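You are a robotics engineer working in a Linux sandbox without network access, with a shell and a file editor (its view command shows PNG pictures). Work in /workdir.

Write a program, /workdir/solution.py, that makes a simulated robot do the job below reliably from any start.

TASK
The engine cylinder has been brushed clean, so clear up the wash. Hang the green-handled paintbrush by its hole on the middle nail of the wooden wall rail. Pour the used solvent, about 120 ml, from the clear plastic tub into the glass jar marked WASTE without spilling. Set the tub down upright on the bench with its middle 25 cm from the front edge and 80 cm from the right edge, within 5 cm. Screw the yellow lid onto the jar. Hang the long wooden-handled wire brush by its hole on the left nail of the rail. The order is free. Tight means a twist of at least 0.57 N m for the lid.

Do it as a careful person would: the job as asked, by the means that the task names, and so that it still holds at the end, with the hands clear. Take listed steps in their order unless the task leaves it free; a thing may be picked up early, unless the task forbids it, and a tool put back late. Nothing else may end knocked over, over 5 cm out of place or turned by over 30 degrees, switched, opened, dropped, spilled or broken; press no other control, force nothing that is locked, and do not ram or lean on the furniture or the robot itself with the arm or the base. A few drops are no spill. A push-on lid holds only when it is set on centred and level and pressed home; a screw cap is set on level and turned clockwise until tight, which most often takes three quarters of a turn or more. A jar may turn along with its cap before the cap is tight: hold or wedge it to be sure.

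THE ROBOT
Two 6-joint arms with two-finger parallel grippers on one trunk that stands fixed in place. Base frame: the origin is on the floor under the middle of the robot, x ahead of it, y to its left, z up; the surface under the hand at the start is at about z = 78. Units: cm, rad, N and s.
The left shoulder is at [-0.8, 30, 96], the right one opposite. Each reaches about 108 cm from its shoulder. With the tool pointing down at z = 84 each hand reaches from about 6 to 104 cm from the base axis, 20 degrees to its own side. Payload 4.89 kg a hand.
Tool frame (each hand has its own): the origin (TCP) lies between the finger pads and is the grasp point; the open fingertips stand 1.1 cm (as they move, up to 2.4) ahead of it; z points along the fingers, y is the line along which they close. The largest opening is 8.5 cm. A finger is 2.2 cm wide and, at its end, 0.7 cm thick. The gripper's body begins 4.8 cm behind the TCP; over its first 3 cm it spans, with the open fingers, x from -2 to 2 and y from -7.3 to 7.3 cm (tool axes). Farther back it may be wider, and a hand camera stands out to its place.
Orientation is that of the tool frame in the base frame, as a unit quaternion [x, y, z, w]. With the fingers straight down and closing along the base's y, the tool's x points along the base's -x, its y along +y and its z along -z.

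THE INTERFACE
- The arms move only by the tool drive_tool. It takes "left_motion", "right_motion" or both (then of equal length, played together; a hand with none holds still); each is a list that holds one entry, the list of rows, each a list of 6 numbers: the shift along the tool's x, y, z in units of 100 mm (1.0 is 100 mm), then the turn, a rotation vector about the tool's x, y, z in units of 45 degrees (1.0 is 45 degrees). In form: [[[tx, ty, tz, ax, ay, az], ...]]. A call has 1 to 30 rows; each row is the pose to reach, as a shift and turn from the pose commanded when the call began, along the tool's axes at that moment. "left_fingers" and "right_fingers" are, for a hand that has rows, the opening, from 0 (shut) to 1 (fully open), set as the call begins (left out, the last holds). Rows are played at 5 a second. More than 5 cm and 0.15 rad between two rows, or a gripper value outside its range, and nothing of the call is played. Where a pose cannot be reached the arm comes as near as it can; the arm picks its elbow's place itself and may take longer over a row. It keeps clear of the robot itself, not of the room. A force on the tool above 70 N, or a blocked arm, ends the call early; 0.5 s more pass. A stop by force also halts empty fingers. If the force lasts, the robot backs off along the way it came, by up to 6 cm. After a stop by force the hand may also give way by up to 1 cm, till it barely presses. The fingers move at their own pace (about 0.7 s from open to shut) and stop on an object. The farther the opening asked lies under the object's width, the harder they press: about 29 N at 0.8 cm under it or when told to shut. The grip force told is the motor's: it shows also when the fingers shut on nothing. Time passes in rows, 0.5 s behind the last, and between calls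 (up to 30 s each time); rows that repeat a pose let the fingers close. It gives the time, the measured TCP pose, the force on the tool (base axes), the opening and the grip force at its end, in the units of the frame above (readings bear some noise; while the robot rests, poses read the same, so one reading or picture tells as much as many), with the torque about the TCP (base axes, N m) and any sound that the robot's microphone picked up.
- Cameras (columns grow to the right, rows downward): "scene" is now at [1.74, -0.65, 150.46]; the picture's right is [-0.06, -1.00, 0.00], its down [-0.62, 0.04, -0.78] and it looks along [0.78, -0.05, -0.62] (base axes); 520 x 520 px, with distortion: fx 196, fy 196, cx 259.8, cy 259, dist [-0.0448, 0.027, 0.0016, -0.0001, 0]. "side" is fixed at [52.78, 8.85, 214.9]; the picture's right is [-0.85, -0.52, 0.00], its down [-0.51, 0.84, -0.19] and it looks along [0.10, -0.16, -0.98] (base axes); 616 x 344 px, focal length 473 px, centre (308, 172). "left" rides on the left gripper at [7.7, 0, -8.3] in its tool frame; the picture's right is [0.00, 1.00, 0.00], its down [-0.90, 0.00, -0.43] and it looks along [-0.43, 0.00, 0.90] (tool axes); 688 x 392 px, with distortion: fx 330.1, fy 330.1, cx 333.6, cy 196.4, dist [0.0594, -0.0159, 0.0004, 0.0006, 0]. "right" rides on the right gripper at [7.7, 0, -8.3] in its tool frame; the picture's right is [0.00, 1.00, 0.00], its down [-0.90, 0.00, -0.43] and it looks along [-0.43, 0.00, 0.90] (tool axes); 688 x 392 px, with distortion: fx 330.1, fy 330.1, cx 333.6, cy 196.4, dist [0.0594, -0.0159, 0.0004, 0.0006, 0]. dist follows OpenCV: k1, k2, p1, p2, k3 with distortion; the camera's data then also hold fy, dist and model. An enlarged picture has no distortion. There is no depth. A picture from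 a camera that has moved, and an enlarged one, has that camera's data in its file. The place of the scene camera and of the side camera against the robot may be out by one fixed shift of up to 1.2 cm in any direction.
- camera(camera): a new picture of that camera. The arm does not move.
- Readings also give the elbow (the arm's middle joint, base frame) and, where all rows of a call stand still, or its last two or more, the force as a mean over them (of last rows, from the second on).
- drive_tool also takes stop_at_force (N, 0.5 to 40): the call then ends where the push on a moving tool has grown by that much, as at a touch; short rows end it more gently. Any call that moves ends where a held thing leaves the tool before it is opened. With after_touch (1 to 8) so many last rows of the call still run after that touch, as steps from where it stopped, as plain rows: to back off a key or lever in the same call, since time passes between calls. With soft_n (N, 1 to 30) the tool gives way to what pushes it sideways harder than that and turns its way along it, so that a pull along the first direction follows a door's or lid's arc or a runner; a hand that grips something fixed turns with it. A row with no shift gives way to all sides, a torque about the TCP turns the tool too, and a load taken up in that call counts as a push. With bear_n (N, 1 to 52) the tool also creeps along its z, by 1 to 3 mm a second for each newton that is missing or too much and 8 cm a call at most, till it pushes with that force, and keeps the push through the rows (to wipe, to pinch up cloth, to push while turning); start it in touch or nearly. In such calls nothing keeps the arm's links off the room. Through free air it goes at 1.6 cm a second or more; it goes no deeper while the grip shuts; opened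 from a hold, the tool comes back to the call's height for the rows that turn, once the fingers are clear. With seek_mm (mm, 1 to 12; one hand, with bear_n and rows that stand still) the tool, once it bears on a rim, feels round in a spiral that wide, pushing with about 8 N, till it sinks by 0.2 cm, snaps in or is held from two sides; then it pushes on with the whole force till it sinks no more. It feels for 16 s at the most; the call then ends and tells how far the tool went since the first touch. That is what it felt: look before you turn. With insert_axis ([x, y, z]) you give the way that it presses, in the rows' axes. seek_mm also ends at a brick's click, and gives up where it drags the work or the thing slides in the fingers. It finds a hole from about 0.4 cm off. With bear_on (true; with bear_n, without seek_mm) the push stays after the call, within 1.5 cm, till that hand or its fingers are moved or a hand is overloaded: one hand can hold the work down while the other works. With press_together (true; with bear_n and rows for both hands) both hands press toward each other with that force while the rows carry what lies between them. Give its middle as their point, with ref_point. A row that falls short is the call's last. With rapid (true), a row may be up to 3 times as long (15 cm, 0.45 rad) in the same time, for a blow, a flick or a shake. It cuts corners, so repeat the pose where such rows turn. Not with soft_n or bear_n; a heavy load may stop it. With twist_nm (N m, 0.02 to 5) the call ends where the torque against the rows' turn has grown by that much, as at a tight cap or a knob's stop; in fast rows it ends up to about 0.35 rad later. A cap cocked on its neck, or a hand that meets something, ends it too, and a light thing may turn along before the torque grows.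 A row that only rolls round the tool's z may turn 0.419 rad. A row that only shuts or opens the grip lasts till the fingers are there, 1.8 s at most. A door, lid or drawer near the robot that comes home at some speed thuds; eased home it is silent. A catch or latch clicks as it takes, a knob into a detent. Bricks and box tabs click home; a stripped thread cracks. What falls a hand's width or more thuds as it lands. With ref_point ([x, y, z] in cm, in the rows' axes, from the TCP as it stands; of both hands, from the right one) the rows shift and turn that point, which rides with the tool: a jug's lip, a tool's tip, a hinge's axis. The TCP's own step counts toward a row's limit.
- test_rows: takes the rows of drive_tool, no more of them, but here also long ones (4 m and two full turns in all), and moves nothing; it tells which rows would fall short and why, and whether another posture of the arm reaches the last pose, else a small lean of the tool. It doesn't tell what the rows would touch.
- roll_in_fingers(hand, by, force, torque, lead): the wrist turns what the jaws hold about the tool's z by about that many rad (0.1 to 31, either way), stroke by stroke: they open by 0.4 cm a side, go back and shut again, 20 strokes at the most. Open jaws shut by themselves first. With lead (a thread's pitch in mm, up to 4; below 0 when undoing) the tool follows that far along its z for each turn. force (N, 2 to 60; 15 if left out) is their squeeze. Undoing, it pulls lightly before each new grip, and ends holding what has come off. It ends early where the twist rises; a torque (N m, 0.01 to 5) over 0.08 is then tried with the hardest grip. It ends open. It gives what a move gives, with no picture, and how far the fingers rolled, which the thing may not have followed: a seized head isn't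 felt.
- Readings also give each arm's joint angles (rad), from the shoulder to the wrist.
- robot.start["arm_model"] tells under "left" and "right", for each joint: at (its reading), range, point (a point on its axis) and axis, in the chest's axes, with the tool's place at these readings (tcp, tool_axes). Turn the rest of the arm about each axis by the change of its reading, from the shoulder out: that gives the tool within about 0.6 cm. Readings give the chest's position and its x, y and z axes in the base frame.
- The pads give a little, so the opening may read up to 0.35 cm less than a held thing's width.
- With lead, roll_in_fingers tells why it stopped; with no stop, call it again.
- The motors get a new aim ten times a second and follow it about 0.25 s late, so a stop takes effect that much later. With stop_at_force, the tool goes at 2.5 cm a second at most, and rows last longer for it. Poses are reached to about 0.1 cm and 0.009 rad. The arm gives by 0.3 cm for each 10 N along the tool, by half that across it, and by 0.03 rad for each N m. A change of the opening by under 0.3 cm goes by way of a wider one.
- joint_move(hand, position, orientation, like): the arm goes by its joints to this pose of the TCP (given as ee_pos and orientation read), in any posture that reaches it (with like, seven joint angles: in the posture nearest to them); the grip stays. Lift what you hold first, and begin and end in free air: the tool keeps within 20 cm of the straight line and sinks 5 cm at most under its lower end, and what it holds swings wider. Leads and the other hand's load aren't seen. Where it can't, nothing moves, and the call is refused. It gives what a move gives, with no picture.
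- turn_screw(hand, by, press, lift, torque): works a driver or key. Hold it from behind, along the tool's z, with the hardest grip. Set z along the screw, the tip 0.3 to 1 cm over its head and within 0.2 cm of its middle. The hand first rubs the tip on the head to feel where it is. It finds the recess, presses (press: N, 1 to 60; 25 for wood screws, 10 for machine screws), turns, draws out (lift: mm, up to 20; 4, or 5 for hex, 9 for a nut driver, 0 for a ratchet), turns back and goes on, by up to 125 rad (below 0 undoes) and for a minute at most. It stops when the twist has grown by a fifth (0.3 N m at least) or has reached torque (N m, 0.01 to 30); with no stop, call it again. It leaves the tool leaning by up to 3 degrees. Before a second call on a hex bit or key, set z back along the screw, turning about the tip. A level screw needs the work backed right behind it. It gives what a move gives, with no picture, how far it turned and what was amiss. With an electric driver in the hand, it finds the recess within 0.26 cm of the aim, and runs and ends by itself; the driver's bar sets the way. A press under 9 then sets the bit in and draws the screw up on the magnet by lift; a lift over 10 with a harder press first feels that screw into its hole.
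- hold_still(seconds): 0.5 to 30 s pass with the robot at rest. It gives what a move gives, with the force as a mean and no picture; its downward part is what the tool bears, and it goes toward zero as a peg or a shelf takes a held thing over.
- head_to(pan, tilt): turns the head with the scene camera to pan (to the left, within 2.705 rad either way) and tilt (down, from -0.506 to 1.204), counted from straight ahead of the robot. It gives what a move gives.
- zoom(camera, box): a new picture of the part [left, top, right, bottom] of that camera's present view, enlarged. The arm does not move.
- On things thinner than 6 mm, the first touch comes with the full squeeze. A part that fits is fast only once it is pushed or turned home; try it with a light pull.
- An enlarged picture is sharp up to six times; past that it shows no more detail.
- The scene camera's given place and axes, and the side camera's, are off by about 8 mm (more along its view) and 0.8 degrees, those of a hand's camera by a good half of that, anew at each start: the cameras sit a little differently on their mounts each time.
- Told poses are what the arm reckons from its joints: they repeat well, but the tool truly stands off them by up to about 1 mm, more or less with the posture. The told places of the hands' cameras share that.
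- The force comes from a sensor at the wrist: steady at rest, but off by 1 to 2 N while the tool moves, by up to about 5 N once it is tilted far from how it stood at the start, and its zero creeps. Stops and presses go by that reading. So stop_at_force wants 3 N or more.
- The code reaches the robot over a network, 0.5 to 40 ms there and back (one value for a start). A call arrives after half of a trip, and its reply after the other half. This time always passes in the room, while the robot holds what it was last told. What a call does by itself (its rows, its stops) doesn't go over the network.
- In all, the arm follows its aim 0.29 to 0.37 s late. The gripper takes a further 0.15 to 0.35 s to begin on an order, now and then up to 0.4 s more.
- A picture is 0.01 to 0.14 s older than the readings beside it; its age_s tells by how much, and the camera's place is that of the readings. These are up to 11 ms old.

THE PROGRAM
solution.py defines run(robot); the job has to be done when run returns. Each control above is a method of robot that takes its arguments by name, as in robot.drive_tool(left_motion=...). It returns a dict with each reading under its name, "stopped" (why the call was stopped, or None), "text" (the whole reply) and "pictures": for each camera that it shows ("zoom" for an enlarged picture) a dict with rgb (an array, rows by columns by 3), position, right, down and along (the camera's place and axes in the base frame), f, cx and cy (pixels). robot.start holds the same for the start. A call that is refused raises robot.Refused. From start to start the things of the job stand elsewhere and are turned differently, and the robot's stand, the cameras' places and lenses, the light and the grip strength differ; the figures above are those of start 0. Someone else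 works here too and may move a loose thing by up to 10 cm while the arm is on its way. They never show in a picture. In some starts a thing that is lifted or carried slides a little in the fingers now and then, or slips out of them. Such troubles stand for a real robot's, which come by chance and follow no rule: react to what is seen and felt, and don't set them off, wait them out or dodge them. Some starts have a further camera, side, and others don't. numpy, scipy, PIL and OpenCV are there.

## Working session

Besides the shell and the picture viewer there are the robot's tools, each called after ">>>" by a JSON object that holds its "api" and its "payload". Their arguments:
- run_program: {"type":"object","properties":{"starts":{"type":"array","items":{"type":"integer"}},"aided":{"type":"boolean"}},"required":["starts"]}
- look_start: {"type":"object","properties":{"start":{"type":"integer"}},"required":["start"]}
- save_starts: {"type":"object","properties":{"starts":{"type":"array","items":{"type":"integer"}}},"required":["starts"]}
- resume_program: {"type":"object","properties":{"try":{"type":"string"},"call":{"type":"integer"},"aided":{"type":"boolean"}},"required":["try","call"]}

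Start 0 reads:
t: 0.0
left_ee_pos: [37.92, 8.4, 139.44]
left_orientation: [0.0, 1.0, 0.0, 0.0]
left_wrist_force: [0.0, 0.0, 0.0]
left_moment: [0.0, 0.0, 0.0]
left_finger_gap: 8.52
left_finger_force: 0.0
left_joint angles: [0.517, 0.105, 0.0, 0.761, 0.867, 1.571, 0.518]
left_elbow: [9.52, 39.19, 138.32]
right_ee_pos: [33.23, -20.02, 142.48]
right_orientation: [0.0, 1.0, 0.0, 0.0]
right_wrist_force: [0.0, 0.0, 0.0]
right_moment: [0.0, 0.0, 0.0]
right_finger_gap: 8.52
right_finger_force: 0.0
right_joint angles: [0.286, -0.11, 0.0, 0.867, 0.757, 1.571, 0.286]
right_elbow: [1.41, -42.59, 138.21]
chest position: [0.01, -0.0, 96.01]
chest axes: [[1.0, -0.0002, 0.0], [0.0002, 1.0, 0.0], [0.0, 0.0, 1.0]]
head pan, tilt: [-0.063, 0.672]
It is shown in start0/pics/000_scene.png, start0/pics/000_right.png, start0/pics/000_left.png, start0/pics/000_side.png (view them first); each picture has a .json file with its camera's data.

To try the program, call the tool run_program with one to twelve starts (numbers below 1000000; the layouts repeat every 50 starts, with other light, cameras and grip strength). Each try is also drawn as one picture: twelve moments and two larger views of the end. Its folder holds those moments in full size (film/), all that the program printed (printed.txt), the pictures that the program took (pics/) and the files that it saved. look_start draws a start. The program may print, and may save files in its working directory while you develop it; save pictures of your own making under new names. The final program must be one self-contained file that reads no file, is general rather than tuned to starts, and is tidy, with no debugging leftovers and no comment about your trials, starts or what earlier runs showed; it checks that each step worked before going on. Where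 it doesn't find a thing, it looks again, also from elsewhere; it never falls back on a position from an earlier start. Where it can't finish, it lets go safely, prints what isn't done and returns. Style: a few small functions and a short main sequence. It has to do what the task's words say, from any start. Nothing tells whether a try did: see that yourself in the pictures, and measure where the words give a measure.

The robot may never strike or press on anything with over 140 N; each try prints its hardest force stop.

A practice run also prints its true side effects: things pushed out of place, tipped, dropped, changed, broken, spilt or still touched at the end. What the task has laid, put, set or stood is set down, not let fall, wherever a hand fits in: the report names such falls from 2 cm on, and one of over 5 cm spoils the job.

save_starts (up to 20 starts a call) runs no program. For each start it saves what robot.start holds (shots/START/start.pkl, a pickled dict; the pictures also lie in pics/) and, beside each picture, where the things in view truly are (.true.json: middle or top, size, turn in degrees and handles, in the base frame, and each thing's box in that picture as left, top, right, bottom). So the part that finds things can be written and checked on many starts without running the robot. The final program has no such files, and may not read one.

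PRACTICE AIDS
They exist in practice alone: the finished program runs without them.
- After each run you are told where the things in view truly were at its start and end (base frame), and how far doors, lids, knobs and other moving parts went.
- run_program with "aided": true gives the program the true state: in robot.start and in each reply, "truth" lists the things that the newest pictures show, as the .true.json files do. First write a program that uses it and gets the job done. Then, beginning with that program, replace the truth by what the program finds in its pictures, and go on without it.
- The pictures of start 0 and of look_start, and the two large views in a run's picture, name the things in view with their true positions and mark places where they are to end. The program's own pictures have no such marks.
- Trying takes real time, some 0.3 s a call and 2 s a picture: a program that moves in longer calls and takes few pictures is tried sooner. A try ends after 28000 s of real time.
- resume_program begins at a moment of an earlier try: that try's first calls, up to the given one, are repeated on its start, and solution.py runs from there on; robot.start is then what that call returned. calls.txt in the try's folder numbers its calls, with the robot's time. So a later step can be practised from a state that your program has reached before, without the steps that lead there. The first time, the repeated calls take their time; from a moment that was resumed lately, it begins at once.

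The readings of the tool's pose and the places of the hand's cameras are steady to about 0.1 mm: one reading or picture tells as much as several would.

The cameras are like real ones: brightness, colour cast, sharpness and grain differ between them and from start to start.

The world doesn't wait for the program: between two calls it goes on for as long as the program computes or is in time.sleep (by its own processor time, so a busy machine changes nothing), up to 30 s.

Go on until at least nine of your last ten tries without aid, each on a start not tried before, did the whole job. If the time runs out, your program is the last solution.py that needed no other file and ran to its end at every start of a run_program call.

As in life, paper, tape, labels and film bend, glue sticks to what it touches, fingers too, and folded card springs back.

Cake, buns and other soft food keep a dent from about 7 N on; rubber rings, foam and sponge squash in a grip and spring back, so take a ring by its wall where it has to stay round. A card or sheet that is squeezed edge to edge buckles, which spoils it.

```bash
cd /workdir; ls -laR . | head -50; cat start0/pics/*.json; nproc; free -g; python3 -c "import cv2,scipy,numpy,sys;print(cv2.__version__,scipy.__version__,numpy.__version__,sys.version)"
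```

```text
.:
total 16
drwxr-xr-x  4 agent agent 4096 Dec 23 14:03 .
drwxr-xr-x 22 root  root  4096 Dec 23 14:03 ..
drwxr-xr-x  2 agent agent 4096 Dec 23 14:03 pics
drwxr-xr-x  3 agent agent 4096 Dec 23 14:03 start0

./pics:
total 8
drwxr-xr-x 2 agent agent 4096 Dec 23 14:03 .
drwxr-xr-x 4 agent agent 4096 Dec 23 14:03 ..

./start0:
total 12
drwxr-xr-x 3 agent agent 4096 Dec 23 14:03 .
drwxr-xr-x 4 agent agent 4096 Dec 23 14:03 ..
drwxr-xr-x 2 agent agent 4096 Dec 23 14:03 pics

./start0/pics:
total 1448
drwxr-xr-x 2 agent agent   4096 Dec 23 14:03 .
drwxr-xr-x 3 agent agent   4096 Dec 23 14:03 ..
-rw-r--r-- 1 agent agent    269 Jan  1  1970 000_left.json
-rw-r--r-- 1 agent agent 350713 Jan  1  1970 000_left.png
-rw-r--r-- 1 agent agent    273 Jan  1  1970 000_right.json
-rw-r--r-- 1 agent agent 412292 Jan  1  1970 000_right.png
-rw-r--r-- 1 agent agent    272 Jan  1  1970 000_scene.json
-rw-r--r-- 1 agent agent 364430 Jan  1  1970 000_scene.png
-rw-r--r-- 1 agent agent    194 Jan  1  1970 000_side.json
-rw-r--r-- 1 agent agent 324262 Jan  1  1970 000_side.png
{"position": [30.28, 8.35, 147.63], "right": [-0.0011, 1.0, 0.001], "down": [0.9027, 0.0005, 0.4303], "along": [0.4303, 0.0014, -0.9027], "f": 330.1, "cx": 333.6, "cy": 196.4, "fy": 330.1, "dist": [0.0594, -0.0159, 0.0004, 0.0006, 0], "model": "radial", "age_s": 0.036}{"position": [25.56, -20.04, 150.88], "right": [-0.0002, 1.0, 0.0017], "down": [0.9028, -0.0005, 0.4301], "along": [0.4301, 0.0017, -0.9028], "f": 330.1, "cx": 333.6, "cy": 196.4, "fy": 330.1, "dist": [0.0594, -0.0159, 0.0004, 0.0006, 0], "model": "radial", "age_s": 0.038}{"position": [1.74, -0.65, 150.46], "right": [-0.0633, -0.998, 0.0], "down": [-0.6214, 0.0394, -0.7825], "along": [0.781, -0.0495, -0.6226], "f": 196.0, "cx": 259.8, "cy": 259.0, "fy":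 196.0, "dist": [-0.0448, 0.027, 0.0016, -0.0001, 0], "model": "radial", "age_s": 0.021}{"position": [52.78, 8.85, 214.9], "right": [-0.8537, -0.5207, 0.0], "down": [-0.5112, 0.8381, -0.1901], "along": [0.099, -0.1623, -0.9818], "f": 472.6, "cx": 308.0, "cy": 172.0, "age_s": 0.037}2
               total        used        free      shared  buff/cache   available
Mem:               3           0           3           0           0           3
Swap:              0           0           0
4.12.0 1.16.1 2.3.5 3.13.15 (main, Aug  5 2026, 12:25:43) [GCC 15.3.0]
```

View /workdir/start0/pics/000_scene.png

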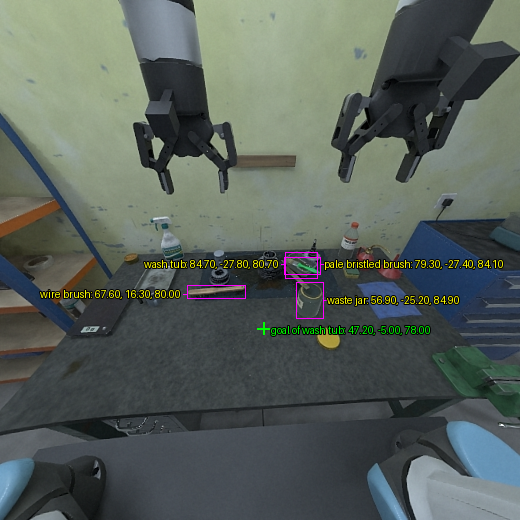

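View /workdir/start0/pics/000_right.png

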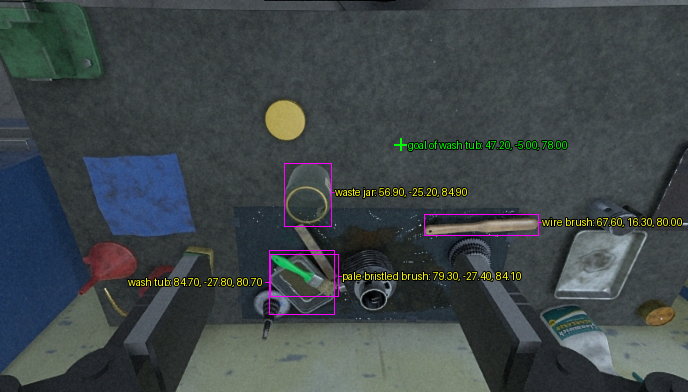

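View /workdir/start0/pics/000_left.png

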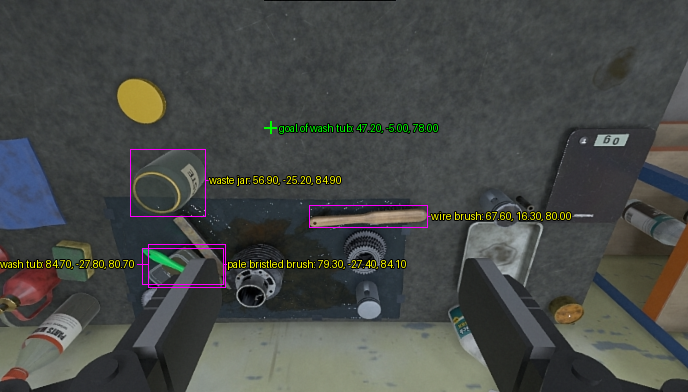

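View /workdir/start0/pics/000_side.png

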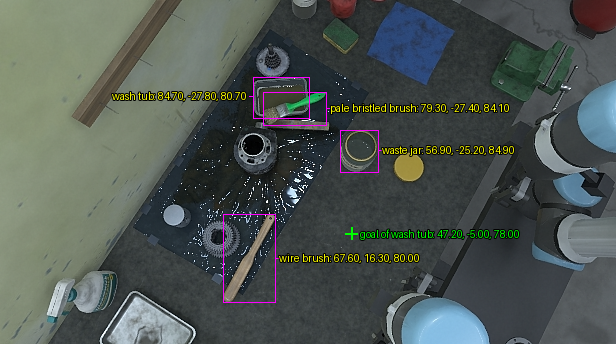

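>>> {"api": "save_starts", "payload": {"starts": [0,1,2,3,4,5,6,7,8,9,10,11,12,13,14,15,16,17,18,19]}}

```text
shots/0: start.pkl, pics/000_scene.true.json, pics/000_right.true.json, pics/000_left.true.json, pics/000_side.true.json
shots/1: start.pkl, pics/000_scene.true.json, pics/000_right.true.json, pics/000_left.true.json, pics/000_side.true.json
shots/2: start.pkl, pics/000_scene.true.json, pics/000_right.true.json, pics/000_left.true.json, pics/000_side.true.json
shots/3: start.pkl, pics/000_scene.true.json, pics/000_right.true.json, pics/000_left.true.json, pics/000_side.true.json
shots/4: start.pkl, pics/000_scene.true.json, pics/000_right.true.json, pics/000_left.true.json, pics/000_side.true.json
shots/5: start.pkl, pics/000_scene.true.json, pics/000_right.true.json, pics/000_left.true.json, pics/000_side.true.json
shots/6: start.pkl, pics/000_scene.true.json, pics/000_right.true.json, pics/000_left.true.json, pics/000_side.true.json
shots/7: start.pkl, pics/000_scene.true.json, pics/000_right.true.json, pics/000_left.true.json, pics/000_side.true.json
shots/8: start.pkl, pics/000_scene.true.json, pics/000_right.true.json, pics/000_left.true.json, pics/000_side.true.json
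shots/9: start.pkl, pics/000_scene.true.json, pics/000_right.true.json, pics/000_left.true.json, pics/000_side.true.json
shots/10: start.pkl, pics/000_scene.true.json, pics/000_right.true.json, pics/000_left.true.json, pics/000_side.true.json
shots/11: start.pkl, pics/000_scene.true.json, pics/000_right.true.json, pics/000_left.true.json, pics/000_side.true.json
shots/12: start.pkl, pics/000_scene.true.json, pics/000_right.true.json, pics/000_left.true.json, pics/000_side.true.json
shots/13: start.pkl, pics/000_scene.true.json, pics/000_right.true.json, pics/000_left.true.json, pics/000_side.true.json
shots/14: start.pkl, pics/000_scene.true.json, pics/000_right.true.json, pics/000_left.true.json, pics/000_side.true.json
shots/15: start.pkl, pics/000_scene.true.json, pics/000_right.true.json, pics/000_left.true.json, pics/000_side.true.json
shots/16: start.pkl, pics/000_scene.true.json, pics/000_right.true.json, pics/000_left.true.json, pics/000_side.true.json
shots/17: start.pkl, pics/000_scene.true.json, pics/000_right.true.json, pics/000_left.true.json, pics/000_side.true.json
shots/18: start.pkl, pics/000_scene.true.json, pics/000_right.true.json, pics/000_left.true.json, pics/000_side.true.json
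shots/19: start.pkl, pics/000_scene.true.json, pics/000_right.true.json, pics/000_left.true.json, pics/000_side.true.json
```

>>> {"api": "look_start", "payload": {"start": 1}}

```text
t: 0.0
left_ee_pos: [38.26, 6.04, 137.43]
left_orientation: [0.001, 1.0, 0.0, 0.0]
left_wrist_force: [0.0, 0.0, 0.0]
left_moment: [0.0, 0.0, 0.0]
left_finger_gap: 8.53
left_finger_force: 0.0
left_joint angles: [0.559, 0.117, 0.0, 0.813, 0.93, 1.571, 0.557]
left_elbow: [9.79, 38.81, 138.21]
right_ee_pos: [37.18, -29.44, 137.38]
right_orientation: [0.0, 1.0, 0.0, 0.0]
right_wrist_force: [0.0, 0.0, 0.0]
right_moment: [0.0, 0.0, 0.0]
right_finger_gap: 8.53
right_finger_force: 0.0
right_joint angles: [-0.026, -0.236, 0.0, 1.14, 0.904, 1.571, -0.026]
right_elbow: [-3.89, -41.01, 137.3]
chest position: [0.01, -0.01, 96.0]
chest axes: [[1.0, -0.0002, 0.0], [0.0002, 1.0, 0.0], [0.0, 0.0, 1.0]]
head pan, tilt: [0.023, 0.719]
pictures: runs/002_start1/pics/000_scene.png, runs/002_start1/pics/000_right.png, runs/002_start1/pics/000_left.png, runs/002_start1/pics/000_side.png
```

```bash
cd /workdir; ls shots/0 shots/0/pics; for f in shots/0/pics/*.true.json; do echo $f; cat $f; echo; done; python3 -c "
import pickle
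d=pickle.load(open('shots/0/start.pkl','rb'))
for k,v in d.items():
    if k=='pictures':
        for c,p in v.items(): print(c,{a:(b if a!='rgb' else b.shape) for a,b in p.items()})
    else: print(k,repr(v))
"
```

```text
shots/0:
pics
start.pkl

shots/0/pics:
000_left.json
000_left.png
000_left.true.json
000_right.json
000_right.png
000_right.true.json
000_scene.json
000_scene.png
000_scene.true.json
000_side.json
000_side.png
000_side.true.json
shots/0/pics/000_left.true.json
{"time_s": 0.0, "things": [{"name": "pale bristled brush", "centre": [79.3, -27.4, 84.1], "size": [18.9, 4.2, 1.2], "yaw": 54.0, "tilt": 1, "foot_top_z": [83.4, 84.7], "box": [142, 248, 223, 284]}, {"name": "middle nail", "top": [99.5, -7.0, 130.4], "size": [1.2, 4.4], "yaw": -90.0}, {"name": "wash tub", "centre": [84.7, -27.8, 80.7], "size": [15.0, 10.2, 5.5], "yaw": -144.0, "tilt": 0, "foot_top_z": [78.0, 83.5], "box": [148, 244, 225, 287]}, {"name": "waste jar", "centre": [56.9, -25.2, 84.9], "size": [10.0, 10.0, 13.8], "yaw": 166.0, "tilt": 0, "foot_top_z": [78.0, 91.8], "box": [130, 149, 205, 216]}, {"name": "wash bench", "top": [62.2, -5.0, 78.0], "size": [158.0, 79.5], "yaw": -90.0}, {"name": "wire brush", "centre": [67.6, 16.3, 80.0], "size": [26.6, 3.0, 4.0], "yaw": 94.0, "tilt": 0, "foot_top_z": [78.0, 82.0], "handles": [[68.1, 8.7, 81.3]], "box": [309, 205, 427, 227]}, {"name": "left nail", "top": [99.5, 4.0, 130.4], "size": [1.2, 4.4], "yaw": -90.0}]}
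shots/0/pics/000_right.true.json
{"time_s": 0.0, "things": [{"name": "pale bristled brush", "centre": [79.3, -27.4, 84.1], "size": [18.9, 4.2, 1.2], "yaw": 54.0, "tilt": 1, "foot_top_z": [83.4, 84.7], "box": [270, 254, 338, 296]}, {"name": "middle nail", "top": [99.5, -7.0, 130.4], "size": [1.2, 4.4], "yaw": -90.0}, {"name": "wash tub", "centre": [84.7, -27.8, 80.7], "size": [15.0, 10.2, 5.5], "yaw": -144.0, "tilt": 0, "foot_top_z": [78.0, 83.5], "box": [269, 250, 334, 314]}, {"name": "waste jar", "centre": [56.9, -25.2, 84.9], "size": [10.0, 10.0, 13.8], "yaw": 166.0, "tilt": 0, "foot_top_z": [78.0, 91.8], "box": [284, 163, 331, 226]}, {"name": "wash bench", "top": [62.2, -5.0, 78.0], "size": [158.0, 79.5], "yaw": -90.0}, {"name": "wire brush", "centre": [67.6, 16.3, 80.0], "size": [26.6, 3.0, 4.0], "yaw": 94.0, "tilt": 0, "foot_top_z": [78.0, 82.0], "handles": [[68.1, 8.7, 81.3]], "box": [424, 214, 538, 235]}, {"name": "left nail", "top": [99.5, 4.0, 130.4], "size": [1.2, 4.4], "yaw": -90.0}]}
shots/0/pics/000_scene.true.json
{"time_s": 0.0, "things": [{"name": "pale bristled brush", "centre": [79.3, -27.4, 84.1], "size": [18.9, 4.2, 1.2], "yaw": 54.0, "tilt": 1, "foot_top_z": [83.4, 84.7], "box": [284, 257, 320, 274]}, {"name": "middle nail", "top": [99.5, -7.0, 130.4], "size": [1.2, 4.4], "yaw": -90.0}, {"name": "wash tub", "centre": [84.7, -27.8, 80.7], "size": [15.0, 10.2, 5.5], "yaw": -144.0, "tilt": 0, "foot_top_z": [78.0, 83.5], "box": [285, 252, 317, 278]}, {"name": "waste jar", "centre": [56.9, -25.2, 84.9], "size": [10.0, 10.0, 13.8], "yaw": 166.0, "tilt": 0, "foot_top_z": [78.0, 91.8], "box": [296, 282, 323, 318]}, {"name": "wash bench", "top": [62.2, -5.0, 78.0], "size": [158.0, 79.5], "yaw": -90.0}, {"name": "wire brush", "centre": [67.6, 16.3, 80.0], "size":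 [26.6, 3.0, 4.0], "yaw": 94.0, "tilt": 0, "foot_top_z": [78.0, 82.0], "handles": [[68.1, 8.7, 81.3]], "box": [187, 285, 245, 298]}, {"name": "left nail", "top": [99.5, 4.0, 130.4], "size": [1.2, 4.4], "yaw": -90.0}]}
shots/0/pics/000_side.true.json
{"time_s": 0.0, "things": [{"name": "pale bristled brush", "centre": [79.3, -27.4, 84.1], "size": [18.9, 4.2, 1.2], "yaw": 54.0, "tilt": 1, "foot_top_z": [83.4, 84.7], "box": [263, 92, 326, 125]}, {"name": "middle nail", "top": [99.5, -7.0, 130.4], "size": [1.2, 4.4], "yaw": -90.0}, {"name": "wash tub", "centre": [84.7, -27.8, 80.7], "size": [15.0, 10.2, 5.5], "yaw": -144.0, "tilt": 0, "foot_top_z": [78.0, 83.5], "box": [253, 77, 309, 118]}, {"name": "waste jar", "centre": [56.9, -25.2, 84.9], "size": [10.0, 10.0, 13.8], "yaw": 166.0, "tilt": 0, "foot_top_z": [78.0, 91.8], "box": [340, 130, 378, 172]}, {"name": "wash bench", "top": [62.2, -5.0, 78.0], "size": [158.0, 79.5], "yaw": -90.0}, {"name": "wire brush", "centre": [67.6, 16.3, 80.0], "size": [26.6, 3.0, 4.0], "yaw": 94.0, "tilt": 0, "foot_top_z": [78.0, 82.0], "handles": [[68.1, 8.7, 81.3]], "box": [223, 214, 275, 302]}, {"name": "left nail", "top": [99.5, 4.0, 130.4], "size": [1.2, 4.4], "yaw": -90.0}]}
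stopped None
text 't: 0.0\nleft_ee_pos: [37.92, 8.4, 139.44]\nleft_orientation: [0.0, 1.0, 0.0, 0.0]\nleft_wrist_force: [0.0, 0.0, 0.0]\nleft_moment: [0.0, 0.0, 0.0]\nleft_finger_gap: 8.52\nleft_finger_force: 0.0\nleft_joint angles: [0.517, 0.105, 0.0, 0.761, 0.867, 1.571, 0.518]\nleft_elbow: [9.52, 39.19, 138.32]\nright_ee_pos: [33.23, -20.02, 142.48]\nright_orientation: [0.0, 1.0, 0.0, 0.0]\nright_wrist_force: [0.0, 0.0, 0.0]\nright_moment: [0.0, 0.0, 0.0]\nright_finger_gap: 8.52\nright_finger_force: 0.0\nright_joint angles: [0.286, -0.11, 0.0, 0.867, 0.757, 1.571, 0.286]\nright_elbow: [1.41, -42.59, 138.21]\nchest position: [0.01, -0.0, 96.01]\nchest axes: [[1.0, -0.0002, 0.0], [0.0002, 1.0, 0.0], [0.0, 0.0, 1.0]]\nhead pan, tilt: [-0.063, 0.672]'
t 0.0
left_ee_pos [37.92, 8.4, 139.44]
left_orientation [0.0, 1.0, 0.0, 0.0]
left_wrist_force [0.0, 0.0, 0.0]
left_moment [0.0, 0.0, 0.0]
left_finger_gap 8.52
left_finger_force 0.0
left_joint angles [0.517, 0.105, 0.0, 0.761, 0.867, 1.571, 0.518]
left_elbow [9.52, 39.19, 138.32]
right_ee_pos [33.23, -20.02, 142.48]
right_orientation [0.0, 1.0, 0.0, 0.0]
right_wrist_force [0.0, 0.0, 0.0]
right_moment [0.0, 0.0, 0.0]
right_finger_gap 8.52
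right_finger_force 0.0
right_joint angles [0.286, -0.11, 0.0, 0.867, 0.757, 1.571, 0.286]
right_elbow [1.41, -42.59, 138.21]
chest position [0.01, -0.0, 96.01]
chest axes [[1.0, -0.0002, 0.0], [0.0002, 1.0, 0.0], [0.0, 0.0, 1.0]]
head pan, tilt [-0.063, 0.672]
scene {'position': array([  1.74,  -0.65, 150.46]), 'right': array([-0.0633, -0.998 ,  0.    ]), 'down': array([-0.6214,  0.0394, -0.7825]), 'along': array([ 0.781 , -0.0495, -0.6226]), 'f': 196.0, 'cx': 259.8, 'cy': 259.0, 'fy': 196.0, 'dist': array([-0.0448,  0.027 ,  0.0016, -0.0001,  0.    ]), 'model': 'radial', 'age_s': 0.021, 'rgb': (520, 520, 3)}
right {'position': array([ 25.56, -20.04, 150.88]), 'right': array([-2.0e-04,  1.0e+00,  1.7e-03]), 'down': array([ 9.028e-01, -5.000e-04,  4.301e-01]), 'along': array([ 0.4301,  0.0017, -0.9028]), 'f': 330.1, 'cx': 333.6, 'cy': 196.4, 'fy': 330.1, 'dist': array([ 0.0594, -0.0159,  0.0004,  0.0006,  0.    ]), 'model': 'radial', 'age_s': 0.038, 'rgb': (392, 688, 3)}
left {'position': array([ 30.28,   8.35, 147.63]), 'right': array([-0.0011,  1.    ,  0.001 ]), 'down': array([9.027e-01, 5.000e-04, 4.303e-01]), 'along': array([ 0.4303,  0.0014, -0.9027]), 'f': 330.1, 'cx': 333.6, 'cy': 196.4, 'fy': 330.1, 'dist': array([ 0.0594, -0.0159,  0.0004,  0.0006,  0.    ]), 'model': 'radial', 'age_s': 0.036, 'rgb': (392, 688, 3)}
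side {'position': array([ 52.78,   8.85, 214.9 ]), 'right': array([-0.8537, -0.5207,  0.    ]), 'down': array([-0.5112,  0.8381, -0.1901]), 'along': array([ 0.099 , -0.1623, -0.9818]), 'f': 472.6, 'cx': 308.0, 'cy': 172.0, 'age_s': 0.037, 'rgb': (344, 616, 3)}
arm_model {'left': {'at': [0.51732, 0.10489, 0.0, 0.76184, 0.86708, 1.57027, 0.51784], 'range': [[-2.96706, 2.96706], [-1.65806, 1.95477], [0.0, 0.0], [0.03491, 2.86234], [-1.15192, 4.76475], [-2.96706, 2.96706], [-3.05433, 3.05433]], 'point': [[6.0, 42.0, 0.0], [-0.82, 30.01, 0.0], [-0.82, 30.01, 0.0], [9.52, 39.19, 42.27], [35.49, 24.41, 67.64], [29.21, 13.37, 67.64], [37.9, 8.42, 57.64]], 'axis': [[0.0, 0.0, -1.0], [0.4946, 0.8691, 0.0], [0.0, 0.0, 0.0], [0.4946, 0.8691, 0.0], [-0.4946, -0.8691, 0.0], [0.8691, -0.4946, 0.0004], [0.0, 0.0007, 1.0]], 'slides': [False, False, False, False, False, False, False], 'tcp': [37.9, 8.41, 43.44], 'tool_axes': [[-1.0, -0.0005, 0.0], [-0.0005, 1.0, -0.0007], [0.0, -0.0007, -1.0]]}, 'right': {'at': [0.28554, -0.10926, 0.0, 0.8676, 0.758, 1.57045, 0.28623], 'range': [[-2.96706, 2.96706], [-1.65806, 1.95477], [0.0, 0.0], [0.03491, 2.86234], [-1.15192, 4.76475], [-2.96706, 2.96706], [-3.05433, 3.05433]], 'point': [[6.0, -42.0, 0.0], [2.11, -28.76, 0.0], [2.11, -28.76, 0.0], [1.36, -42.63, 42.25], [27.23, -35.04, 70.7], [23.65, -22.85, 70.7], [33.24, -20.03, 60.7]], 'axis': [[0.0, 0.0, 1.0], [-0.2817, 0.9595, 0.0], [0.0, 0.0, 0.0], [-0.2817, 0.9595, 0.0], [0.2817, -0.9595, 0.0], [-0.9595, -0.2817, 0.0005], [-0.0006, 0.0001, -1.0]], 'slides': [False, False, False, False, False, False, False], 'tcp': [33.23, -20.03, 46.49], 'tool_axes': [[-1.0, 0.0006, 0.0006], [0.0006, 1.0, 0.0001], [-0.0006, 0.0001, -1.0]]}}
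```

>>> {"api": "save_starts", "payload": {"starts": [20,21,22,23,24,25,26,27,28,29,30,31,32,33,34,35,36,37,38,39]}}

```text
shots/20: start.pkl, pics/000_scene.true.json, pics/000_right.true.json, pics/000_left.true.json, pics/000_side.true.json
shots/21: start.pkl, pics/000_scene.true.json, pics/000_right.true.json, pics/000_left.true.json, pics/000_side.true.json
shots/22: start.pkl, pics/000_scene.true.json, pics/000_right.true.json, pics/000_left.true.json, pics/000_side.true.json
shots/23: start.pkl, pics/000_scene.true.json, pics/000_right.true.json, pics/000_left.true.json, pics/000_side.true.json
shots/24: start.pkl, pics/000_scene.true.json, pics/000_right.true.json, pics/000_left.true.json, pics/000_side.true.json
shots/25: start.pkl, pics/000_scene.true.json, pics/000_right.true.json, pics/000_left.true.json, pics/000_side.true.json
shots/26: start.pkl, pics/000_scene.true.json, pics/000_right.true.json, pics/000_left.true.json, pics/000_side.true.json
shots/27: start.pkl, pics/000_scene.true.json, pics/000_right.true.json, pics/000_left.true.json, pics/000_side.true.json
shots/28: start.pkl, pics/000_scene.true.json, pics/000_right.true.json, pics/000_left.true.json, pics/000_side.true.json
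shots/29: start.pkl, pics/000_scene.true.json, pics/000_right.true.json, pics/000_left.true.json, pics/000_side.true.json
shots/30: start.pkl, pics/000_scene.true.json, pics/000_right.true.json, pics/000_left.true.json, pics/000_side.true.json
shots/31: start.pkl, pics/000_scene.true.json, pics/000_right.true.json, pics/000_left.true.json, pics/000_side.true.json
shots/32: start.pkl, pics/000_scene.true.json, pics/000_right.true.json, pics/000_left.true.json, pics/000_side.true.json
shots/33: start.pkl, pics/000_scene.true.json, pics/000_right.true.json, pics/000_left.true.json, pics/000_side.true.json
shots/34: start.pkl, pics/000_scene.true.json, pics/000_right.true.json, pics/000_left.true.json, pics/000_side.true.json
shots/35: start.pkl, pics/000_scene.true.json, pics/000_right.true.json, pics/000_left.true.json, pics/000_side.true.json
shots/36: start.pkl, pics/000_scene.true.json, pics/000_right.true.json, pics/000_left.true.json, pics/000_side.true.json
shots/37: start.pkl, pics/000_scene.true.json, pics/000_right.true.json, pics/000_left.true.json, pics/000_side.true.json
shots/38: start.pkl, pics/000_scene.true.json, pics/000_right.true.json, pics/000_left.true.json, pics/000_side.true.json
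shots/39: start.pkl, pics/000_scene.true.json, pics/000_right.true.json, pics/000_left.true.json, pics/000_side.true.json
```

>>> {"api": "save_starts", "payload": {"starts": [40,41,42,43,44,45,46,47,48,49]}}

```text
shots/40: start.pkl, pics/000_scene.true.json, pics/000_right.true.json, pics/000_left.true.json, pics/000_side.true.json
shots/41: start.pkl, pics/000_scene.true.json, pics/000_right.true.json, pics/000_left.true.json, pics/000_side.true.json
shots/42: start.pkl, pics/000_scene.true.json, pics/000_right.true.json, pics/000_left.true.json, pics/000_side.true.json
shots/43: start.pkl, pics/000_scene.true.json, pics/000_right.true.json, pics/000_left.true.json, pics/000_side.true.json
shots/44: start.pkl, pics/000_scene.true.json, pics/000_right.true.json, pics/000_left.true.json, pics/000_side.true.json
shots/45: start.pkl, pics/000_scene.true.json, pics/000_right.true.json, pics/000_left.true.json, pics/000_side.true.json
shots/46: start.pkl, pics/000_scene.true.json, pics/000_right.true.json, pics/000_left.true.json, pics/000_side.true.json
shots/47: start.pkl, pics/000_scene.true.json, pics/000_right.true.json, pics/000_left.true.json, pics/000_side.true.json
shots/48: start.pkl, pics/000_scene.true.json, pics/000_right.true.json, pics/000_left.true.json, pics/000_side.true.json
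shots/49: start.pkl, pics/000_scene.true.json, pics/000_right.true.json, pics/000_left.true.json, pics/000_side.true.json
```

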